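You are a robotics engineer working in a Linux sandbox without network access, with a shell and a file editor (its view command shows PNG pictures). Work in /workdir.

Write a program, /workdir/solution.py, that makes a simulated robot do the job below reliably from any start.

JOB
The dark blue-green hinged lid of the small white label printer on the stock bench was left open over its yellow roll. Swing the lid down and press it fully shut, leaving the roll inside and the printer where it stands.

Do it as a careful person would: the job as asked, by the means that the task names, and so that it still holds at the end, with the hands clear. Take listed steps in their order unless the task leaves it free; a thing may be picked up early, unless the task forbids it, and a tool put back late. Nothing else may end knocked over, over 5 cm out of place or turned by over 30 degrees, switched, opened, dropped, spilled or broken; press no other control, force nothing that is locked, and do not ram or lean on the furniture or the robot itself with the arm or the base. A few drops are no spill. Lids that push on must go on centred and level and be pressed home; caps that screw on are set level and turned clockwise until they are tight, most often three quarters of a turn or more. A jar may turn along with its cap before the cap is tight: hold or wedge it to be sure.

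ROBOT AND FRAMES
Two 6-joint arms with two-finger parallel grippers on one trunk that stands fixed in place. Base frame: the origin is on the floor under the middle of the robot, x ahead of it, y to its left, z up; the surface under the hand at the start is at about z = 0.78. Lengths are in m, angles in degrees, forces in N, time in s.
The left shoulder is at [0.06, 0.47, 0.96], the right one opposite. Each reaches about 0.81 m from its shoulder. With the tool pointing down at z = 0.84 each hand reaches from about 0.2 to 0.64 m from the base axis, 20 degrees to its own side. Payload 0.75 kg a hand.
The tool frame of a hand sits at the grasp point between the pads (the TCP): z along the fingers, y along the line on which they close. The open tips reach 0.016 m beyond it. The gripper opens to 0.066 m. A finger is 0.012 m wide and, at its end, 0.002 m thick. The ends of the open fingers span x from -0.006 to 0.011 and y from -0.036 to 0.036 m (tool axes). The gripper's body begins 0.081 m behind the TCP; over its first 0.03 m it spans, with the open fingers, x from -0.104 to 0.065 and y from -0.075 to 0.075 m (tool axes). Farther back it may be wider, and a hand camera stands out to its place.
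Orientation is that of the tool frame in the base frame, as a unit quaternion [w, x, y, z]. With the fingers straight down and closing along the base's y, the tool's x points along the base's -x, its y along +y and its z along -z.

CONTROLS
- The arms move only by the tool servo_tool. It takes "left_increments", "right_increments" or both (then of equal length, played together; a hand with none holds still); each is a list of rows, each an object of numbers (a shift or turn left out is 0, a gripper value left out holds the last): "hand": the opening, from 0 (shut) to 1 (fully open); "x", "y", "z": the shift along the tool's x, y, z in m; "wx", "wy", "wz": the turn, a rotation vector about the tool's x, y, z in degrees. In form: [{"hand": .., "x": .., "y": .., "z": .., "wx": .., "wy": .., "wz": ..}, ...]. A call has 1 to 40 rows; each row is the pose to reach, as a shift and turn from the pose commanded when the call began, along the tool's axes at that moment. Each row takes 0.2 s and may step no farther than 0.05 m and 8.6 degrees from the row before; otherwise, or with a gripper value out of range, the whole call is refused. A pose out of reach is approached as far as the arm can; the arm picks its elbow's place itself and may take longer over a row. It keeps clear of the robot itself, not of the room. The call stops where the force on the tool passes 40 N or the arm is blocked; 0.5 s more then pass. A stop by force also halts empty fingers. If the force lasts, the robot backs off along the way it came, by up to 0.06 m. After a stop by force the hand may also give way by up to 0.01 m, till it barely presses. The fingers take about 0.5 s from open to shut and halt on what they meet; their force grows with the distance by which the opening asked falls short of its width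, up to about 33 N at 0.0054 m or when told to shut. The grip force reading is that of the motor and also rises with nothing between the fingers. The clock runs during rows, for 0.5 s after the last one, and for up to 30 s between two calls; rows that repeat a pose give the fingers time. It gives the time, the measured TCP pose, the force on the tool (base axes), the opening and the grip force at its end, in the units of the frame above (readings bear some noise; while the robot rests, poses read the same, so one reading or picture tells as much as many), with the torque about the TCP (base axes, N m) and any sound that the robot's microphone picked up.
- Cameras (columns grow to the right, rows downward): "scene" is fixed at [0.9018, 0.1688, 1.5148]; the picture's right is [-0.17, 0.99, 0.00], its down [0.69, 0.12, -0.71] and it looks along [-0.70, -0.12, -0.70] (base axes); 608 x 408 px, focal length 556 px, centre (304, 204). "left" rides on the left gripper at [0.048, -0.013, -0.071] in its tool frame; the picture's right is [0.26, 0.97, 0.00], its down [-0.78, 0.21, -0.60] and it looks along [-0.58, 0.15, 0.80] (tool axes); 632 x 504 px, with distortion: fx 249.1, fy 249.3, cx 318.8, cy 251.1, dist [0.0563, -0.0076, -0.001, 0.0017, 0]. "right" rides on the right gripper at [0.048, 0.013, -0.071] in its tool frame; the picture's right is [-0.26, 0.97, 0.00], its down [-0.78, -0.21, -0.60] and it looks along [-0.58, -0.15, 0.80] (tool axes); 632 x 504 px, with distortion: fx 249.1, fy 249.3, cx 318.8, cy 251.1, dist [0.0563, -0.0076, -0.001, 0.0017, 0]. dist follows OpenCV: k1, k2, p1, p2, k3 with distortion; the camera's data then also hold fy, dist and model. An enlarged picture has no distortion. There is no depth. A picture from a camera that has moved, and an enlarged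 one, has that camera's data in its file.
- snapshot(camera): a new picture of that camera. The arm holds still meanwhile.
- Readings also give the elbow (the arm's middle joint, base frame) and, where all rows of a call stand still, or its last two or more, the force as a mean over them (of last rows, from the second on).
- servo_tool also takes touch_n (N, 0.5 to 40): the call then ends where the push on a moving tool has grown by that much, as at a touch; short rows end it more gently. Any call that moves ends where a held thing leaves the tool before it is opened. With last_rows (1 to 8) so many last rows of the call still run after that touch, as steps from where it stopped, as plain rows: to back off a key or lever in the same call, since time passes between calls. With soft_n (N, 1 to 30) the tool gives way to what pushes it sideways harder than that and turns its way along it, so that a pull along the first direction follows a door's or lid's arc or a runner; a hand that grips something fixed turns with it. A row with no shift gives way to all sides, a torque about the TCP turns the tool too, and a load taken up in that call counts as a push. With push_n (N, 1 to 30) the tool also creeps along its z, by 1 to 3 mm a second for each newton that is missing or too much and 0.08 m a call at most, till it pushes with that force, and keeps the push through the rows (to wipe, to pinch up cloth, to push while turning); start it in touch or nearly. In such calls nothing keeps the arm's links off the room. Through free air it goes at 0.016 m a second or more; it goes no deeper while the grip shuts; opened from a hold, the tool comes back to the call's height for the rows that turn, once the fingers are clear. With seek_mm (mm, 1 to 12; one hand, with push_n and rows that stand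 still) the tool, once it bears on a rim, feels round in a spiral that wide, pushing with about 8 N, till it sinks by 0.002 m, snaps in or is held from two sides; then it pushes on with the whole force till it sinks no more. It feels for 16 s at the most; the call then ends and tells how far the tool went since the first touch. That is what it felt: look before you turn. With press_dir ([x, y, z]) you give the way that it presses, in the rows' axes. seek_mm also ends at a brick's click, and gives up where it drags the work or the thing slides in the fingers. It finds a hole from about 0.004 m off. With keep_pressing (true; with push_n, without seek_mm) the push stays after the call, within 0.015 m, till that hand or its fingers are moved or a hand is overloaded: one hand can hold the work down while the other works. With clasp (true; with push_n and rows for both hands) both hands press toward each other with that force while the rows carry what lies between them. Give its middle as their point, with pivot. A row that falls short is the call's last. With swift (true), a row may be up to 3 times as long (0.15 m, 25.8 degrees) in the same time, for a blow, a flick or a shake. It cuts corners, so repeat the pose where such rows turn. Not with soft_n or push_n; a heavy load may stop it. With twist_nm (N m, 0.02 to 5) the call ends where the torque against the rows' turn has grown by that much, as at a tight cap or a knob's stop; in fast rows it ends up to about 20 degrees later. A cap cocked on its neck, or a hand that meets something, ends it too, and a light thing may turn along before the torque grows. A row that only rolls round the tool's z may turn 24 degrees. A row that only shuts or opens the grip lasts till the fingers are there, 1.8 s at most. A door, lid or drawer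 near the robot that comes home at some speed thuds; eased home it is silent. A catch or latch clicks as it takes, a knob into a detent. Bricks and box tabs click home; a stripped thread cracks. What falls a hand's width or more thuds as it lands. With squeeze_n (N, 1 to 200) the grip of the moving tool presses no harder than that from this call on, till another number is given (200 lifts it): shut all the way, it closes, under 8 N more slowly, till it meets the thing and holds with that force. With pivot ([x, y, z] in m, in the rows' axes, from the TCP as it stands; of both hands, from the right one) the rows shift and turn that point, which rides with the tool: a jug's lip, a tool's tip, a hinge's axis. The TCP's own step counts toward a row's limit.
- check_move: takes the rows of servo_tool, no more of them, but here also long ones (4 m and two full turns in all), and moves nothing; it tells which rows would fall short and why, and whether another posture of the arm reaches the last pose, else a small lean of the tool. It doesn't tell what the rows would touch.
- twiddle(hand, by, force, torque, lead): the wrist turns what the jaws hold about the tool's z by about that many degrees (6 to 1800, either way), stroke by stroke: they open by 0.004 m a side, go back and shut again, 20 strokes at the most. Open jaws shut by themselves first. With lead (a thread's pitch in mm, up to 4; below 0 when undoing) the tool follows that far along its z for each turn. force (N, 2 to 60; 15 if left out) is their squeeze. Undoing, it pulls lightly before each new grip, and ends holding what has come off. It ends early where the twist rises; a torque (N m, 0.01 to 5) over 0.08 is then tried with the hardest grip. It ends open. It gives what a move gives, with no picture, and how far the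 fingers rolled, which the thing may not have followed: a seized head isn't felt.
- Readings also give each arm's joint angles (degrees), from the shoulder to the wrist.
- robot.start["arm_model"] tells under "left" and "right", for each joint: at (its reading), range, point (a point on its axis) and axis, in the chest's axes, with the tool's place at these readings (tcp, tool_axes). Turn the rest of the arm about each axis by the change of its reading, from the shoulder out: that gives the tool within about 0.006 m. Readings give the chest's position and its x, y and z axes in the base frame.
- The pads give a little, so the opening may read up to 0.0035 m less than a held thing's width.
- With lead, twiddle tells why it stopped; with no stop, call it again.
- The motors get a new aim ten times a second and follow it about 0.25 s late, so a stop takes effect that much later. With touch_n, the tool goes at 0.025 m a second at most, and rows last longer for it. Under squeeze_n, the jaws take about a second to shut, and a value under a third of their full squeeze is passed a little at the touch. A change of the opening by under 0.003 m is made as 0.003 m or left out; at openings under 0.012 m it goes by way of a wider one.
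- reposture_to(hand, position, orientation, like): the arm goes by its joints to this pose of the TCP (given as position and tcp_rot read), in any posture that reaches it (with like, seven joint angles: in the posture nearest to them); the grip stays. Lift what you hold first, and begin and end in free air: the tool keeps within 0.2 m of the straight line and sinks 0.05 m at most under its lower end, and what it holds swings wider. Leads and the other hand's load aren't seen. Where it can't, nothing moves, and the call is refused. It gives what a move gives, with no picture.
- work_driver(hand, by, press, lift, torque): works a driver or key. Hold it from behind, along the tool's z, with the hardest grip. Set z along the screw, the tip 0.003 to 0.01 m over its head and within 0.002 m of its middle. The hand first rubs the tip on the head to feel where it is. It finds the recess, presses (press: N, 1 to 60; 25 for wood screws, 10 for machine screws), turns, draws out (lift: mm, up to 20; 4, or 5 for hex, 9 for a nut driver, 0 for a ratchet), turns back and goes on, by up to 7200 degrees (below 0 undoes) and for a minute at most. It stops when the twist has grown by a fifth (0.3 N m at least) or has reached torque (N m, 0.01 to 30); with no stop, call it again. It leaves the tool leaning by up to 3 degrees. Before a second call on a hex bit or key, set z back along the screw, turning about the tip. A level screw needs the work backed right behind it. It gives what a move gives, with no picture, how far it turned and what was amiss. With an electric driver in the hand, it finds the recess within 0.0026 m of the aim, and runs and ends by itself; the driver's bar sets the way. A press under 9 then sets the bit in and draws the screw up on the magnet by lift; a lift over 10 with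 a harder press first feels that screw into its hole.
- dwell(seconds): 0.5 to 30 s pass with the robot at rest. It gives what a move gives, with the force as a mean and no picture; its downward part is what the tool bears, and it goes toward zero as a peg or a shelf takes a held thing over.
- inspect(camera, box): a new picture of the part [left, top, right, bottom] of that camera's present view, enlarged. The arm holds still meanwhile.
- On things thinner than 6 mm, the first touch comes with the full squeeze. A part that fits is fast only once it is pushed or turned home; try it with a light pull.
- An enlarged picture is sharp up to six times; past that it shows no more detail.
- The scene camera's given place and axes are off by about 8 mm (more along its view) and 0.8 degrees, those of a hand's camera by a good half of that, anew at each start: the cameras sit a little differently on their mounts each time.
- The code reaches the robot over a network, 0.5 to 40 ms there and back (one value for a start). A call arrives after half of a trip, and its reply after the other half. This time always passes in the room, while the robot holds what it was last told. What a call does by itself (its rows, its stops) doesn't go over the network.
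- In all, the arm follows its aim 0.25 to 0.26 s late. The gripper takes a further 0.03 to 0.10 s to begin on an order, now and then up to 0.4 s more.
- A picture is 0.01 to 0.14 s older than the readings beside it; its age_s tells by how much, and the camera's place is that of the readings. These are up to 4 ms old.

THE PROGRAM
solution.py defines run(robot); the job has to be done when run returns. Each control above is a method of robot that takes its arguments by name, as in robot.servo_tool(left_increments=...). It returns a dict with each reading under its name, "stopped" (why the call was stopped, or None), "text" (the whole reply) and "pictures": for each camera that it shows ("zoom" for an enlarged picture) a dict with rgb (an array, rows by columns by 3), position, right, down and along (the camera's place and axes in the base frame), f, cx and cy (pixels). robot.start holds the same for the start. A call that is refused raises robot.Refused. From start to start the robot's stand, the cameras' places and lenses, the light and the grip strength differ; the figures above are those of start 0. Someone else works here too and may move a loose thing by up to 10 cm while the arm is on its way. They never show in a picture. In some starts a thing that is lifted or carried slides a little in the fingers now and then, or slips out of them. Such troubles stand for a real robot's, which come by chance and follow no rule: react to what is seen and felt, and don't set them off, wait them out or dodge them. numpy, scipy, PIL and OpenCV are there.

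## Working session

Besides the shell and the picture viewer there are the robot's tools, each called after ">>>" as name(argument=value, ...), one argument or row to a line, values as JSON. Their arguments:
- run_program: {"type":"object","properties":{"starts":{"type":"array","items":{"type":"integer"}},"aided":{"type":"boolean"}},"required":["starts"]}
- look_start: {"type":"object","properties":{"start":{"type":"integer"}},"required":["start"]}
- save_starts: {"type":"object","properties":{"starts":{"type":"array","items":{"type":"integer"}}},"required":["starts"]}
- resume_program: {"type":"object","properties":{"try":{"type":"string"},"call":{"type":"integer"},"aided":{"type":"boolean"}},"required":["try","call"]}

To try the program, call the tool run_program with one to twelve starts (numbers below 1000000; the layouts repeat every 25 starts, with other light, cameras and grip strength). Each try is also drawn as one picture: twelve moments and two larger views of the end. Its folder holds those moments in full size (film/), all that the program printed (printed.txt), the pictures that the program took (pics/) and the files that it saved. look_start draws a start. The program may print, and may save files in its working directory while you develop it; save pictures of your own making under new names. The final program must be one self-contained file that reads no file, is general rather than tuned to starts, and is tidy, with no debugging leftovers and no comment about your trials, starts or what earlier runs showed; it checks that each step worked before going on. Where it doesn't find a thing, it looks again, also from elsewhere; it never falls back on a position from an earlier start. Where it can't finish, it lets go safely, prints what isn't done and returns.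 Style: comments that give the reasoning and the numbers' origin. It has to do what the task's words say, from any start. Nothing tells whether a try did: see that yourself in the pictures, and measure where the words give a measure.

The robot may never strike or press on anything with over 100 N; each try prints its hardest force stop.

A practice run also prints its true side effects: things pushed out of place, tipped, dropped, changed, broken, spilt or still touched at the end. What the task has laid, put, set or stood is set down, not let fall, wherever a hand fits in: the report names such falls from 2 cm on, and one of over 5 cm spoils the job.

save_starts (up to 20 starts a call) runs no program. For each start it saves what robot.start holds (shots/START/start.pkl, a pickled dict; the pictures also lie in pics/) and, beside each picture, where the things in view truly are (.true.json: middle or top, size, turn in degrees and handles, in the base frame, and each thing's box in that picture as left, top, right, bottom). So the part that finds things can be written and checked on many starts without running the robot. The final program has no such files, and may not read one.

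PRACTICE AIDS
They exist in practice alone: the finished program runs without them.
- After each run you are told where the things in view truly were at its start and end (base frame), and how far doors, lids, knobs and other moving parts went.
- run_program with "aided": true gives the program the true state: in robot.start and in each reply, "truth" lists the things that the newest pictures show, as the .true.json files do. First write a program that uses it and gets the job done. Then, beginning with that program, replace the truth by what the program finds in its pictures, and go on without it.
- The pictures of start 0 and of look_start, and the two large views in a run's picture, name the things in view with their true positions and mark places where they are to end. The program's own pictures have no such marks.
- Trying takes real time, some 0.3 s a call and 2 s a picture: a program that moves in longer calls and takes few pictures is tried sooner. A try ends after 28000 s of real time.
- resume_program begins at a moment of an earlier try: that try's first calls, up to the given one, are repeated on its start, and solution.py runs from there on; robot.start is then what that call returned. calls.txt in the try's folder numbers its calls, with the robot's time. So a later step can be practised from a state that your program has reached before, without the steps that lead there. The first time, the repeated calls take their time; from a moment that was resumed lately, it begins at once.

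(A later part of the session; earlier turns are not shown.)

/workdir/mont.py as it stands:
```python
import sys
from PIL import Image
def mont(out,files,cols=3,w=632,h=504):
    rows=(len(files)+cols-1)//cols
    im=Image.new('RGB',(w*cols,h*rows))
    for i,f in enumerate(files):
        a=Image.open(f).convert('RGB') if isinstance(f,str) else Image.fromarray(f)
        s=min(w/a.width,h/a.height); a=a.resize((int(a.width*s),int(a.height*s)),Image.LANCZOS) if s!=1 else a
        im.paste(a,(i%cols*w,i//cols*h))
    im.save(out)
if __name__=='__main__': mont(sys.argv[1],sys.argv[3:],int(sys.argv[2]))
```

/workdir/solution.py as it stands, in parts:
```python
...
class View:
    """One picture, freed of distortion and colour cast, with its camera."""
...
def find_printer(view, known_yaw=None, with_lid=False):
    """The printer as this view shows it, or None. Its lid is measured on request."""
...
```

View /workdir/runs/006_start104/film.png

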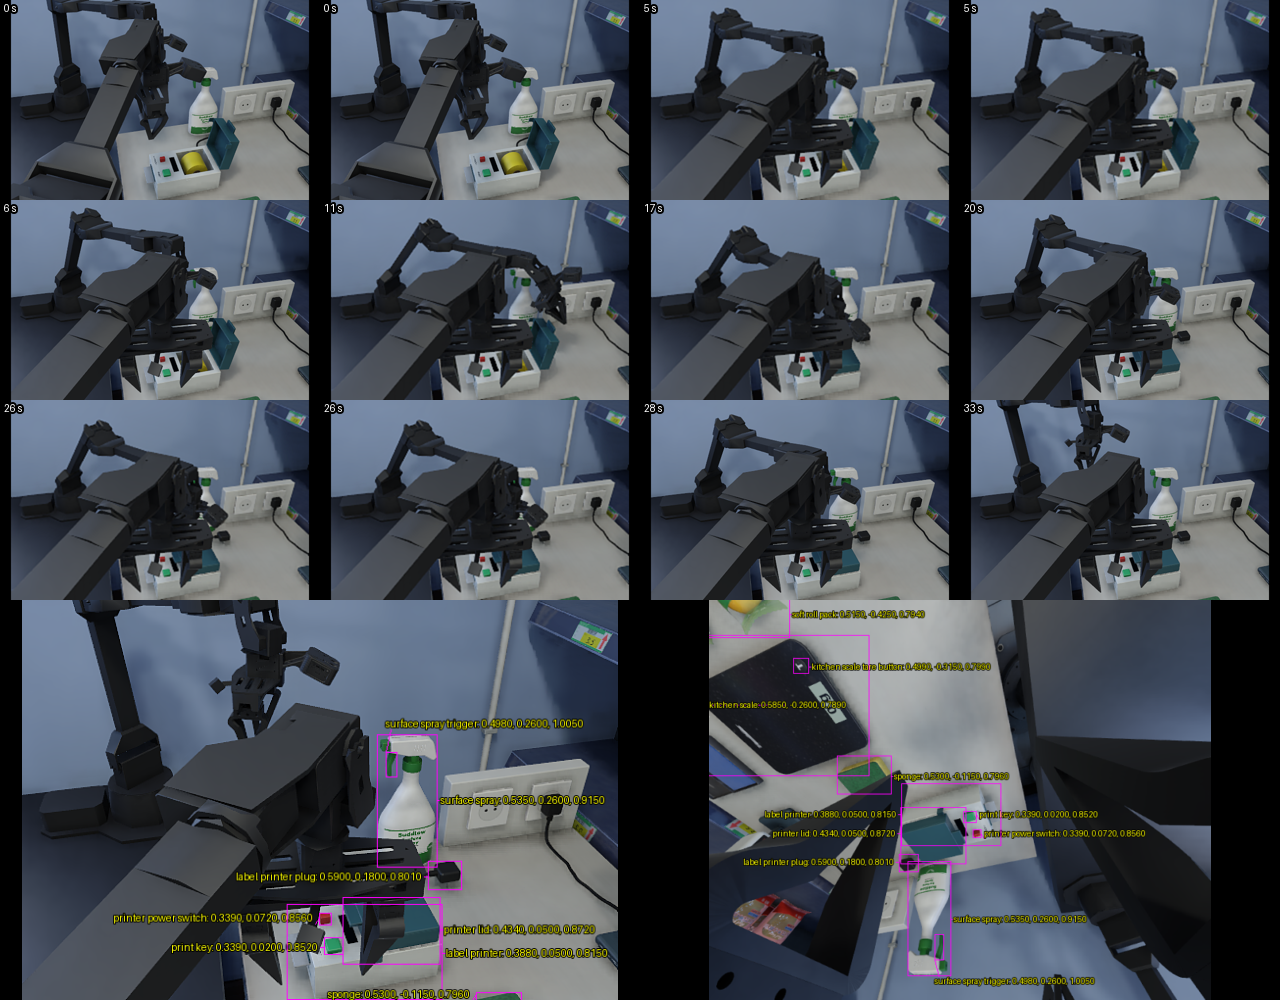

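```bash
cd /workdir; cp solution.py v1.py; cat > t3.py <<'E'
import sys,glob,json,numpy as np,solution as V
from PIL import Image
from mont import mont
np.set_printoptions(precision=1,suppress=True,linewidth=200,floatmode='fixed')
F=[]
for d in sorted(glob.glob(sys.argv[1])):
    out=[];p0=None
    fs=sorted(glob.glob(d+'/pics/*_right.png'))[1:]
    for f in fs:
        c=json.load(open(f[:-3]+'json')); c['rgb']=np.array(Image.open(f).convert('RGB'))
        p=V.find_printer(V.View(c,np.array([.27,-.22,1.106])))
        if p is not None and p0 is None: p0=p
        out.append(f[-13:-10]+':'+('None' if p is None else '%.1fmm/%.2f'%(1e3*np.linalg.norm(p.hinge-p0.hinge),p.deck_seen)))
    print(d,' '.join(out)); F+=[fs[1],fs[3]]
mont('pics/a.png',F[:8],4,474,378)
E
python3 t3.py 'runs/006_*'; cut -d' ' -f2- runs/006_start101/calls.txt | tr '\n' ';'
```

```text
runs/006_start101 006:0.0mm/0.97 010:3.2mm/1.00 016:3.8mm/0.97 021:5.3mm/0.97 032:2.2mm/0.93
runs/006_start102 005:0.0mm/1.00 009:3.4mm/1.00 017:2.1mm/1.00 022:2.1mm/1.00 027:2.1mm/0.94
runs/006_start103 006:0.0mm/0.93 010:1.6mm/0.93 016:3.1mm/0.93 021:1.9mm/0.93 030:3.7mm/0.90
runs/006_start104 005:0.0mm/1.00 009:2.3mm/1.00 017:1.8mm/0.97 022:1.6mm/0.94 027:2.8mm/0.94
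runs/006_start105 006:0.0mm/0.94 010:2.8mm/0.94 019:2.9mm/0.94 024:2.6mm/0.94 032:4.9mm/0.89
runs/006_start106 006:0.0mm/0.93 010:2.1mm/0.93 016:1.9mm/0.97 021:3.9mm/0.97 030:4.4mm/0.93
0.1 s snapshot;2.9 s servo_tool;4.8 s servo_tool;6.4 s servo_tool;6.4 s snapshot;6.5 s snapshot;6.7 s snapshot;10.0 s servo_tool;10.0 s snapshot;11.2 s servo_tool;16.4 s servo_tool;17.5 s servo_tool;19.2 s servo_tool;19.3 s snapshot;19.4 s snapshot;19.5 s snapshot;21.5 s servo_tool;22.7 s servo_tool;22.7 s snapshot;24.6 s servo_tool;25.3 s servo_tool;26.1 s servo_tool;26.8 s servo_tool;27.5 s servo_tool;28.3 s servo_tool;29.8 s servo_tool;31.6 s servo_tool;31.6 s snapshot;31.7 s snapshot;31.8 s snapshot;33.7 s servo_tool;36.0 s servo_tool;
```

View /workdir/pics/a.png

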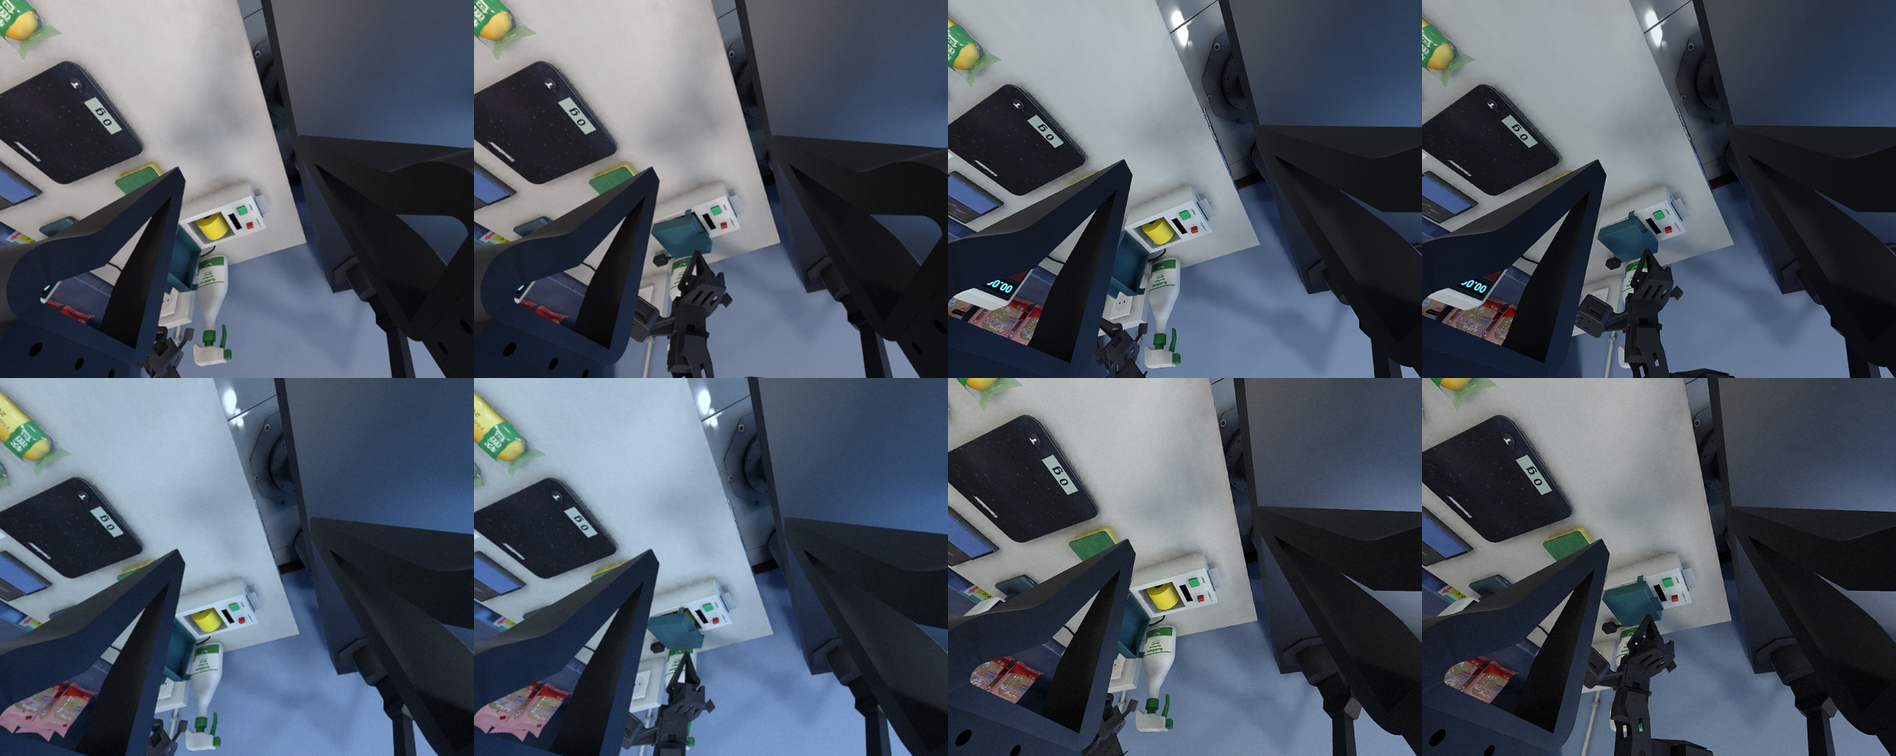

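```bash
cd /workdir && cmp solution.py v1.py && wc -l solution.py && cat solution.py
```

```text
513 solution.py
"""Shut the lid of the label printer.

The printer is found by fitting a box model of its keys, display and lid to
the pictures. The nearer hand reaches over the open lid, draws it down along
its arc with shut fingers and presses on its free edge until the catch clicks.
After each step that hand's camera measures the lid's angle anew; the other
hand's camera watches that the printer has not been moved before a touch.
Lengths are in m, angles in degrees, forces in N.
"""

import itertools
from collections import namedtuple

import cv2
import numpy as np
from scipy.optimize import least_squares
from scipy.spatial.transform import Rotation

# The printer's frame: origin in the middle of the hinge, x from the keys
# towards the hinge, z up. Parts are boxes (x, y and z ranges) measured in
# pictures of the printer. The lid and its grip tab are given shut.
PARTS = {
    "key": ((-0.1638, -0.1422), (-0.0417, -0.0183), (-0.002, 0.004)),
    "switch": ((-0.1607, -0.1453), (0.0171, 0.0269), (-0.002, 0.0118)),
    "display": ((-0.1305, -0.1151), (-0.030, 0.030), (-0.002, -0.002)),
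    "lid": ((-0.1077, -0.002), (-0.0555, 0.0555), (-0.001, 0.0288)),
    "tab": ((-0.1257, -0.1077), (-0.0213, 0.0213), (0.024, 0.0293)),
}
FIXED, SWINGING = ("key", "switch", "display"), ("lid", "tab")
HINGE_Z = 0.78 + 0.072  # the bench top plus the hinge's height; refined by the fit
LID_TOP = 0.029         # the shut lid's top over the hinge
SHUT_ANGLE = 1.5        # about midway to the 2.6 at which the lid lies on its catch
LOW_ANGLE = 20.0        # from here down, a push from above meets the lid's top

FINGERTIP = np.array([0.0, 0.0, 0.016])  # the tips, in the tool's frame
WRIST_TO_TIP = 0.216  # from the arm model: 0.2 to the TCP, plus the tips
EASY_REACH = 0.565    # shoulder to wrist with the elbow still bent by about 40
FULL_REACH = 0.595    # the links add up to 0.606
MAX_LEAN = 58         # beyond this the hand's camera hangs lower than its tips
MAX_PUSH = 36.0       # a catch takes up to about 25 at the tab; the arm stops at 40
PRESSES = 3           # a catch that has not taken by then will not
ROUNDS = 8            # looks at the lid; the plain job takes three

# hinge and yaw place the printer in the base frame, lid is its opening angle;
# deck_seen and lid_seen are the shares of the model's outlines found as edges.
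Printer = namedtuple("Printer", "hinge yaw lid deck_seen lid_seen")


class Setback(Exception):
    """A step went otherwise than planned: lift the hand and look again."""


class Stopped(Setback):
    """The robot ended a move because of a force."""


class CannotFinish(Exception):
    """The job cannot be done from here."""


# ------------------------------------------------------------------- geometry

def turn(axis, degrees):
    return Rotation.from_euler(axis, degrees, degrees=True)


def placed(points, hinge, yaw):
    """Points of the printer's frame, in the base frame."""
    return turn("z", yaw).apply(points) + hinge


def by_lid(printer, out, over, lid):
    """The place `out` along the lid from the hinge and `over` its rim, at this angle."""
    return placed(turn("y", lid).apply([-out, 0.0, over]), printer.hinge, printer.yaw)


def corners(part):
    return np.array(list(itertools.product(*PARTS[part])))


def bearing(vector):
    return np.degrees(np.arctan2(vector[1], vector[0]))


# --------------------------------------------------------------------- vision
# A fit's state: hinge x, y, z; yaw; lid angle; the camera's error as a turn (3).

class View:
    """One picture, freed of distortion and colour cast, with its camera."""

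    def __init__(self, picture, tcp=None):
        self.position = np.array(picture["position"], float)
        self.axes = np.array([picture[k] for k in ("right", "down", "along")], float).T
        self.focal = np.array([picture["f"], picture.get("fy", picture["f"])], float)
        self.centre = np.array([picture["cx"], picture["cy"]], float)
        # A hand is 2 to 6 degrees but only millimetres off its reading, so its
        # error is a turn about the TCP. The scene camera is off by about 1 degree.
        self.pivot = self.position if tcp is None else tcp
        self.doubt = 1.0 if tcp is None else 4.0

        rgb = np.ascontiguousarray(picture["rgb"])
        if picture.get("dist") is not None:
            matrix = np.diag([*self.focal, 1.0])
            matrix[:2, 2] = self.centre
            rgb = cv2.undistort(rgb, matrix, np.array(picture["dist"], float))
        rgb = cv2.GaussianBlur(rgb.astype(np.float32), (0, 0), 0.8)
        # The palest sixth of the picture is bench and printer: call that white.
        pale = rgb.min(axis=2)
        rgb /= np.maximum(np.median(rgb[pale >= np.percentile(pale, 85)], axis=0), 1.0)
        self.pale, bright = rgb.min(axis=2), rgb.max(axis=2)
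        # Differences of logarithms are colour ratios, which shade leaves alone.
        # The lid has more green over red than blue over green; the blue wall and
        # the sheen on the fingers have it the other way round.
        r, g, b = np.log(rgb + 0.04).transpose(2, 0, 1)
        teal = (g - r > 0.2) & (b - g > -0.1) & (b - g < 0.8 * (g - r)) & (bright < 0.8)
        self.colour = {
            "key": (g - r > 0.3) & (g - b > 0.12) & (bright > 0.3),
            "switch": (r - g > 0.4) & (r - b > 0.4) & (bright > 0.3),
            "display": bright < 0.25,
            "lid": teal,
            "tab": teal,
            "deck": (self.pale > 0.55) & (self.pale > 0.7 * bright),
        }

    def pixels(self, state, points, swings=False):
        """Where points of the printer show; `swings` marks those on the lid."""
        points = np.array(points, float)
        points = np.where(np.reshape(swings, (-1, 1)), turn("y", state[4]).apply(points), points)
        points = placed(points, state[:3], state[3])
        undo = Rotation.from_rotvec(state[5:], degrees=True).inv()
        seen = (undo.apply(points - self.pivot) + self.pivot - self.position) @ self.axes
        return self.centre + self.focal * seen[:, :2] / np.maximum(seen[:, 2:], 0.01)

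    def outline(self, state, part):
        """The corners round a part's outline, in the printer's frame and as pixels."""
        points = corners(part)
        pixels = self.pixels(state, points, part in SWINGING).astype(np.float32)
        order = cv2.convexHull(pixels, returnPoints=False).ravel()
        return points[order], pixels[order]

    def patches(self, part):
        """Base-frame middles of the patches with this key's colour and about its size."""
        _, _, stats, middles = cv2.connectedComponentsWithStats(self.colour[part].astype(np.uint8))
        flat = (middles[1:] - self.centre) / self.focal
        rays = np.c_[flat, np.ones(len(flat))] @ self.axes.T
        drop = HINGE_Z + np.mean(PARTS[part][2]) - self.position[2]
        depth = drop / np.minimum(rays[:, 2], -0.05)
        side = np.sqrt(stats[1:, cv2.CC_STAT_AREA]) * depth / self.focal[0]
        # The keys are 0.012 and 0.022 across: allow for half hidden or seen aslant.
        return (self.position + rays * depth[:, None])[(side > 0.006) & (side < 0.035)]


def values_at(image, pixels):
    """The image's values at these pixels; 0 outside it."""
    spots = np.asarray(pixels, np.float32)
    values = cv2.remap(image.astype(np.float32), spots.reshape(1, -1, 2), None, cv2.INTER_LINEAR)
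    return values.reshape(spots.shape[:-1])


def outline_samples(ring, pixels):
    """Points along an outline, short of its rounded corners, with outward normals."""
    points, normals = [], []
    for a, b, pa, pb in zip(ring, np.roll(ring, -1, 0), pixels, np.roll(pixels, -1, 0)):
        length = np.linalg.norm(pb - pa)
        if length > 4:
            for t in np.linspace(0.2, 0.8, int(np.clip(length / 6, 2, 10))):
                points.append(a + t * (b - a))
                normals.append(np.array([pb[1] - pa[1], pa[0] - pb[0]]) / length)
    return np.array(points), np.array(normals)


def find_edges(view, state, parts, reach):
    """Edges within `reach` pixels of the parts' outlines, and each part's share found.

    Only a step from the part's own colour to something pale counts, so a finger
    or a dark shelf beside the part gives no edge rather than a wrong one.
    A row holds the model's point, the normal, the edge's pixel and whether it swings.
    """
    outlines = {part: view.outline(state, part) for part in parts}
    steps = np.arange(-reach - 3, reach + 3.1, 0.5)
    rows, share = [], dict.fromkeys(parts, 0.0)
    for part in parts:
        points, normals = outline_samples(*outlines[part])
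        if not len(points):
            continue
        pixels = view.pixels(state, points, part in SWINGING)
        free = np.array([all(cv2.pointPolygonTest(outlines[other][1], tuple(p), True) < -2
                             for other in parts if other != part) for p in pixels])
        lines = pixels[:, None] + steps[None, :, None] * normals[:, None]
        pale, own = values_at(view.pale, lines), values_at(view.colour[part], lines)
        # In half-pixel steps: the rise over 2 pixels, with colours tested 3 to each side.
        rise = (pale[:, 8:-4] - pale[:, 4:-8]) * (own[:, :-12] > 0.5) * (pale[:, 12:] > 0.45)
        edges = lines[np.arange(len(lines)), rise.argmax(axis=1) + 6]
        good = free & (rise.max(axis=1) > 0.12)
        share[part] = good.sum() / max(free.sum(), 1)
        rows += [(*p, *n, *e, part in SWINGING)
                 for p, n, e in zip(points[good], normals[good], edges[good])]
    return np.array(rows).reshape(-1, 8), share


def refine(view, state, parts, reaches, prior, doubt):
    """Move the model until its outlines lie on edges, searching ever more narrowly."""
    for reach in reaches:
        edges, _ = find_edges(view, state, parts, reach)
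        if len(edges) < 10:
            break

        def misses(trial):
            gaps = view.pixels(trial, edges[:, :3], edges[:, 7] > 0) - edges[:, 5:7]
            gaps = (gaps * edges[:, 3:5]).sum(axis=1) / max(reach / 4, 1.0)
            return np.r_[np.arctan(gaps), (trial - prior) / doubt]  # arctan caps strays

        state = least_squares(misses, state, x_scale=[0.003] * 3 + [1.0] * 5, max_nfev=12).x
    return state


def lid_cover(view, state):
    """The lid-coloured area within the lid's outline, less the pale area within it."""
    mask = np.zeros(view.pale.shape, np.uint8)
    for part in SWINGING:
        cv2.fillConvexPoly(mask, np.round(view.outline(state, part)[1]).astype(np.int32), 1)
    return int(view.colour["lid"][mask > 0].sum()) - int(view.colour["deck"][mask > 0].sum())


def first_guesses(view):
    """States in which a green and a red patch lie on a white deck beside a dark display."""
    key_at, switch_at = corners("key").mean(axis=0), corners("switch").mean(axis=0)
    deck = [(x, y, -0.002) for x, y in itertools.product((-0.178, -0.153), (-0.05, 0.0, 0.048))]
    display = [(-0.126, y, -0.002) for y in np.linspace(-0.024, 0.024, 7)]
    for key, switch in itertools.product(view.patches("key"), view.patches("switch")):
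        if abs(np.linalg.norm(switch - key) / np.linalg.norm(switch_at - key_at) - 1) > 0.35:
            continue
        yaw = bearing(np.cross(switch - key, [0, 0, 1]))
        hinge = placed(-(key_at + switch_at) / 2, (key + switch) / 2, yaw)
        state = np.r_[hinge[:2], HINGE_Z, yaw, np.zeros(4)]
        if (values_at(view.colour["deck"], view.pixels(state, deck)).mean() > 0.6
                and values_at(view.colour["display"], view.pixels(state, display)).mean() > 0.25):
            yield state


def find_printer(view, known_yaw=None, with_lid=False):
    """The printer as this view shows it, or None. Its lid is measured on request."""
    found = []
    for state in first_guesses(view):
        # Place, yaw and lid are free. The printer stands level at about bench
        # height, which reveals the camera's tilt; a known yaw reveals its twist.
        prior, doubt = state.copy(), np.array([1, 1, 0.015, 100, 1000] + [view.doubt] * 3)
        if known_yaw is not None and abs(known_yaw - state[3]) < 3 * view.doubt:
            prior[3], doubt[3] = known_yaw, 1.0
        state = refine(view, state, FIXED, (6, 3), prior, doubt)
        if with_lid:
            trials = [np.r_[state[:4], lid, state[5:]] for lid in range(0, 106, 5)]
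            state = max(trials, key=lambda trial: lid_cover(view, trial))
            state = refine(view, state, PARTS, (16, 10, 6, 3, 3), prior, doubt)
        _, share = find_edges(view, state, PARTS if with_lid else FIXED, 2)
        deck_seen = np.mean([share[part] for part in FIXED])
        if deck_seen > 0.5:
            found.append(Printer(state[:3], state[3], state[4], deck_seen, share.get("lid", 0.0)))
    return max(found, key=lambda printer: printer.deck_seen + printer.lid_seen, default=None)


# ----------------------------------------------------------------------- arms

class Hand:
    """One arm, steered by where its fingertips are to be in the base frame."""

    def __init__(self, robot, side):
        self.robot, self.side, self.reading = robot, side, robot.start
        self.heard_click = False
        shoulder = robot.start["arm_model"][side]["point"][1]
        self.shoulder = np.add(robot.start["chest position"], shoulder)
        # At rest: before the bench, over all that stands on it, clear of the other arm.
        self.rest = np.array([0.27, np.copysign(0.22, shoulder[1]), 1.09])
        # The camera looks a little aside of the tool's -x; by how much differs.
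        along = self.rotation().inv().apply(robot.start["pictures"][side]["along"])
        self.squint = bearing([-along[0], along[1]])
        self.take_reading_as_aim()

    def rotation(self):
        w, x, y, z = self.reading[self.side + "_tcp_rot"]
        return Rotation.from_quat([x, y, z, w])

    def tcp(self):
        return np.array(self.reading[self.side + "_position"], float)

    def tip(self):
        return self.tcp() + self.rotation().apply(FINGERTIP)

    def take_reading_as_aim(self):
        """Rows count from the commanded pose, which is not reported and so is tracked."""
        self.aim = self.tcp(), self.rotation()

    def view(self):
        return View(self.robot.snapshot(camera=self.side)["pictures"][self.side], self.tcp())

    def pose_at(self, tip, facing=None):
        """The most upright pose with the tips here; `facing` is the camera's bearing.

        Far places are reached by leaning the tool outwards. A stretched arm would
        read its joints' friction as a force near the 40 that stops it.
        """
        outward = bearing(tip - self.shoulder)
        for lean in range(MAX_LEAN + 1):
            rotation = turn("z", outward) * turn("y", 180 - lean)
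            reach = np.linalg.norm(tip - rotation.apply([0, 0, WRIST_TO_TIP]) - self.shoulder)
            if reach < EASY_REACH:
                break
        if reach > FULL_REACH:
            raise CannotFinish("the printer is out of reach")
        if facing is not None:
            rotation = rotation * turn("z", outward + self.squint - facing)
        return tip, rotation

    def move(self, poses, opening=None, step=0.025):
        """Go through these (tip, rotation) poses, by `step` and 6 degrees a row at most."""
        path, (tcp, rotation) = [], self.aim
        for next_tip, next_rotation in poses:
            shift = next_tip - next_rotation.apply(FINGERTIP) - tcp
            twist = (rotation.inv() * next_rotation).as_rotvec(degrees=True)
            count = 1 + int(max(np.linalg.norm(shift) / step, np.linalg.norm(twist) / 6))
            path += [(tcp + t * shift, rotation * Rotation.from_rotvec(t * twist, degrees=True))
                     for t in np.arange(1, count + 1) / count]
            tcp, rotation = path[-1]
        for first in range(0, len(path), 30):  # 30 rows turn by half a turn at most
            self.play(path[first:first + 30], opening)

    def play(self, path, opening):
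        origin, to_tool = self.aim[0], self.aim[1].inv()
        rows = []
        for tcp, rotation in path:
            numbers = [*to_tool.apply(tcp - origin), *(to_tool * rotation).as_rotvec(degrees=True)]
            rows.append(dict(zip(("x", "y", "z", "wx", "wy", "wz"), map(float, numbers))))
            if opening is not None:
                rows[-1]["hand"] = opening
        self.reading = self.robot.servo_tool(**{self.side + "_increments": rows})
        self.aim = path[-1]
        self.heard_click |= "click" in str(self.reading.get("heard"))
        if self.reading["stopped"]:
            self.take_reading_as_aim()
            raise Stopped(f"the {self.side} arm stopped: {self.reading['stopped']}")

    def settle(self, pose, within=0.007):
        """Make up for the soft joints' lag until the tips read as being there."""
        for _ in range(3):
            if np.linalg.norm(self.tip() - pose[0]) < within:
                return
            self.take_reading_as_aim()
            self.move([pose], step=0.012)
        if np.linalg.norm(self.tip() - pose[0]) > 2 * within:
            raise Setback(f"the {self.side} hand did not get to its place")

    def lift(self, z):
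        """Straight up to this height, unless the tips are there already."""
        tip = self.tip()
        if tip[2] < z - 0.02:
            self.move([self.pose_at(np.r_[tip[:2], z])])

    def go_to_rest(self, facing):
        self.move([self.pose_at(self.rest, facing)], opening=1.0)


# -------------------------------------------------------------------- the job

class LidJob:
    def __init__(self, robot):
        self.robot = robot
        self.hands = [Hand(robot, side) for side in ("left", "right")]
        self.worker = self.watcher = None
        self.watched = None  # the printer as the watching hand last saw it

    def scene_view(self):
        return View(self.robot.snapshot(camera="scene")["pictures"]["scene"])

    def search_views(self):
        """The present views, then both hands' as they pan over the bench from rest."""
        yield self.scene_view()
        for hand in self.hands:
            yield hand.view()
        for inward in (45, 20, -10):
            for hand in self.hands:
                hand.lift(hand.rest[2])
                hand.go_to_rest(-np.sign(hand.rest[1]) * inward)
                yield hand.view()
            yield self.scene_view()

    def search(self):
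        """Find the printer roughly and give the hands their parts."""
        printer = next(filter(None, map(find_printer, self.search_views())), None)
        if printer is None:
            raise CannotFinish("the printer is nowhere to be seen")
        self.worker, self.watcher = sorted(
            self.hands, key=lambda hand: np.linalg.norm(printer.hinge - hand.shoulder))
        # The keys then show in the gap between the watching hand's open fingers.
        keys = placed(corners("display").mean(axis=0), printer.hinge, printer.yaw)
        self.watcher.lift(self.watcher.rest[2])
        self.watcher.go_to_rest(bearing(keys - self.watcher.rest))
        return printer

    def look(self, printer):
        """Measure the printer and its lid from above the keys."""
        # From the first place the whole printer shows between the open fingers,
        # whose tips are 0.03 higher than the open lid. The others are second tries.
        for place in ((-0.14, 0.0, 0.15), (-0.14, 0.0, 0.15), (-0.16, 0.0, 0.19), (-0.12, 0.0, 0.17)):
            tip = placed(place, printer.hinge, printer.yaw)
            self.worker.move([self.worker.pose_at(tip, printer.yaw)], opening=1.0)
            self.watched = find_printer(self.watcher.view())
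            # The fixed camera tells the yaw better than the hand knows its own.
            overview = find_printer(self.scene_view())
            seen = find_printer(self.worker.view(), overview and overview.yaw, with_lid=True)
            if seen is None:
                printer = self.search()
                continue
            as_expected = np.linalg.norm(seen.hinge - printer.hinge) < 0.04
            if as_expected and seen.deck_seen > 0.7 and seen.lid_seen > 0.45:
                return seen
            printer = seen
        raise Setback("no clear view of the lid")

    def check_unmoved(self):
        """The watching hand has stood still, so its pictures compare to millimetres."""
        if self.watched is None:
            return
        now = find_printer(self.watcher.view())
        if now is None or np.linalg.norm(now.hinge - self.watched.hinge) > 0.012:
            raise Setback("the printer is no longer seen where it stood")

    def swing(self, printer):
        """Hook the shut fingers behind the lid and draw it down to just over its catch."""
        hand, lid = self.worker, printer.lid
        # The tab's end swings on a radius of 0.129; the tips cross 0.035 over that,
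        # as they may trail their aim by 0.02.
        crossing = placed((-0.04, 0.0, 0.17), printer.hinge, printer.yaw)
        # They come down 0.04 behind the lid's back: room for the fingers, which lean
        # over the tab and widen towards the hand.
        behind = hand.pose_at(by_lid(printer, 0.134, 0.068, lid))
        above = np.r_[behind[0][:2], max(behind[0][2] + 0.02, printer.hinge[2] + 0.16)]
        # From there they close in aslant, which can only turn the lid towards shut,
        # and follow the arc of a spot on its back 0.026 short of the tab's end.
        arc = [by_lid(printer, 0.106, 0.042, lid)]
        arc += [by_lid(printer, 0.100, LID_TOP, angle) for angle in np.arange(lid - 10, 10, -10)]
        arc += [by_lid(printer, 0.100, LID_TOP, 8)]
        arc = [hand.pose_at(tip) for tip in arc]

        hand.heard_click = False
        hand.move([hand.pose_at(crossing), hand.pose_at(above)], opening=0.0)
        self.check_unmoved()
        hand.move([behind], step=0.015)
        hand.settle(behind)
        hand.move(arc, step=0.012)

    def press(self, printer, out):
        """Push down `out` from the hinge, harder and harder, until the catch clicks."""
        hand = self.worker
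        spot, rotation = hand.pose_at(by_lid(printer, out, LID_TOP, 0))
        above = by_lid(printer, out, LID_TOP, max(printer.lid, 0)) + [0, 0, 0.03]
        hand.move([(above + [0, 0, 0.03], rotation)], opening=0.0)
        hand.move([(above, rotation)], step=0.012)
        hand.settle((above, rotation), within=0.009)
        self.check_unmoved()
        hand.heard_click = False
        # The arm yields about 1 mm to each newton, so a step adds about 4.
        for depth in np.arange(0.0, 0.05, 0.004):
            try:
                hand.move([(spot - [0, 0, depth], rotation)], step=0.008)
            except Stopped:
                return  # as hard as the arm will press
            if hand.heard_click or hand.reading[hand.side + "_force"][2] > MAX_PUSH:
                return
            # The switch's top is 0.017 under the lid's: stop short of that on a miss.
            astray = hand.tip() - spot
            if astray[2] < -0.010 or np.linalg.norm(astray[:2]) > 0.015:
                raise Setback("the fingertips are not on the lid")

    def do(self):
        """Look, take the step that the lid's angle calls for, and look again."""
        printer, presses = self.search(), 0
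        for _ in range(ROUNDS):
            try:
                self.worker.lift(printer.hinge[2] + 0.11)
                printer = self.look(printer)
                print(f"The lid stands at {printer.lid:.1f} degrees.")
                if printer.lid < SHUT_ANGLE and (presses or self.worker.heard_click):
                    return
                if printer.lid > LOW_ANGLE:
                    self.swing(printer)
                elif presses < PRESSES:
                    # First on the lid's edge; then out on the tab, for more leverage.
                    self.press(printer, 0.113 if presses else 0.103)
                    presses += 1
                else:
                    break
            except Setback as setback:
                print(f"Trying again: {setback}.")
                self.worker.lift(printer.hinge[2] + 0.17)
        raise CannotFinish("the lid was not seen to lie flush")

    def withdraw(self):
        if self.worker is not None:
            self.worker.lift(HINGE_Z + 0.15)
            self.worker.go_to_rest(0.0)


def run(robot):
    job = LidJob(robot)
    try:
        job.do()
        print("The lid is shut" + (" and its catch clicked." if job.worker.heard_click else "."))
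    except (CannotFinish, Setback, robot.Refused) as trouble:
        print(f"Not done, the lid may not be shut: {trouble}.")
    try:
        job.withdraw()
    except (CannotFinish, Setback, robot.Refused) as trouble:
        print(f"The hand could not go back to rest: {trouble}.")
```

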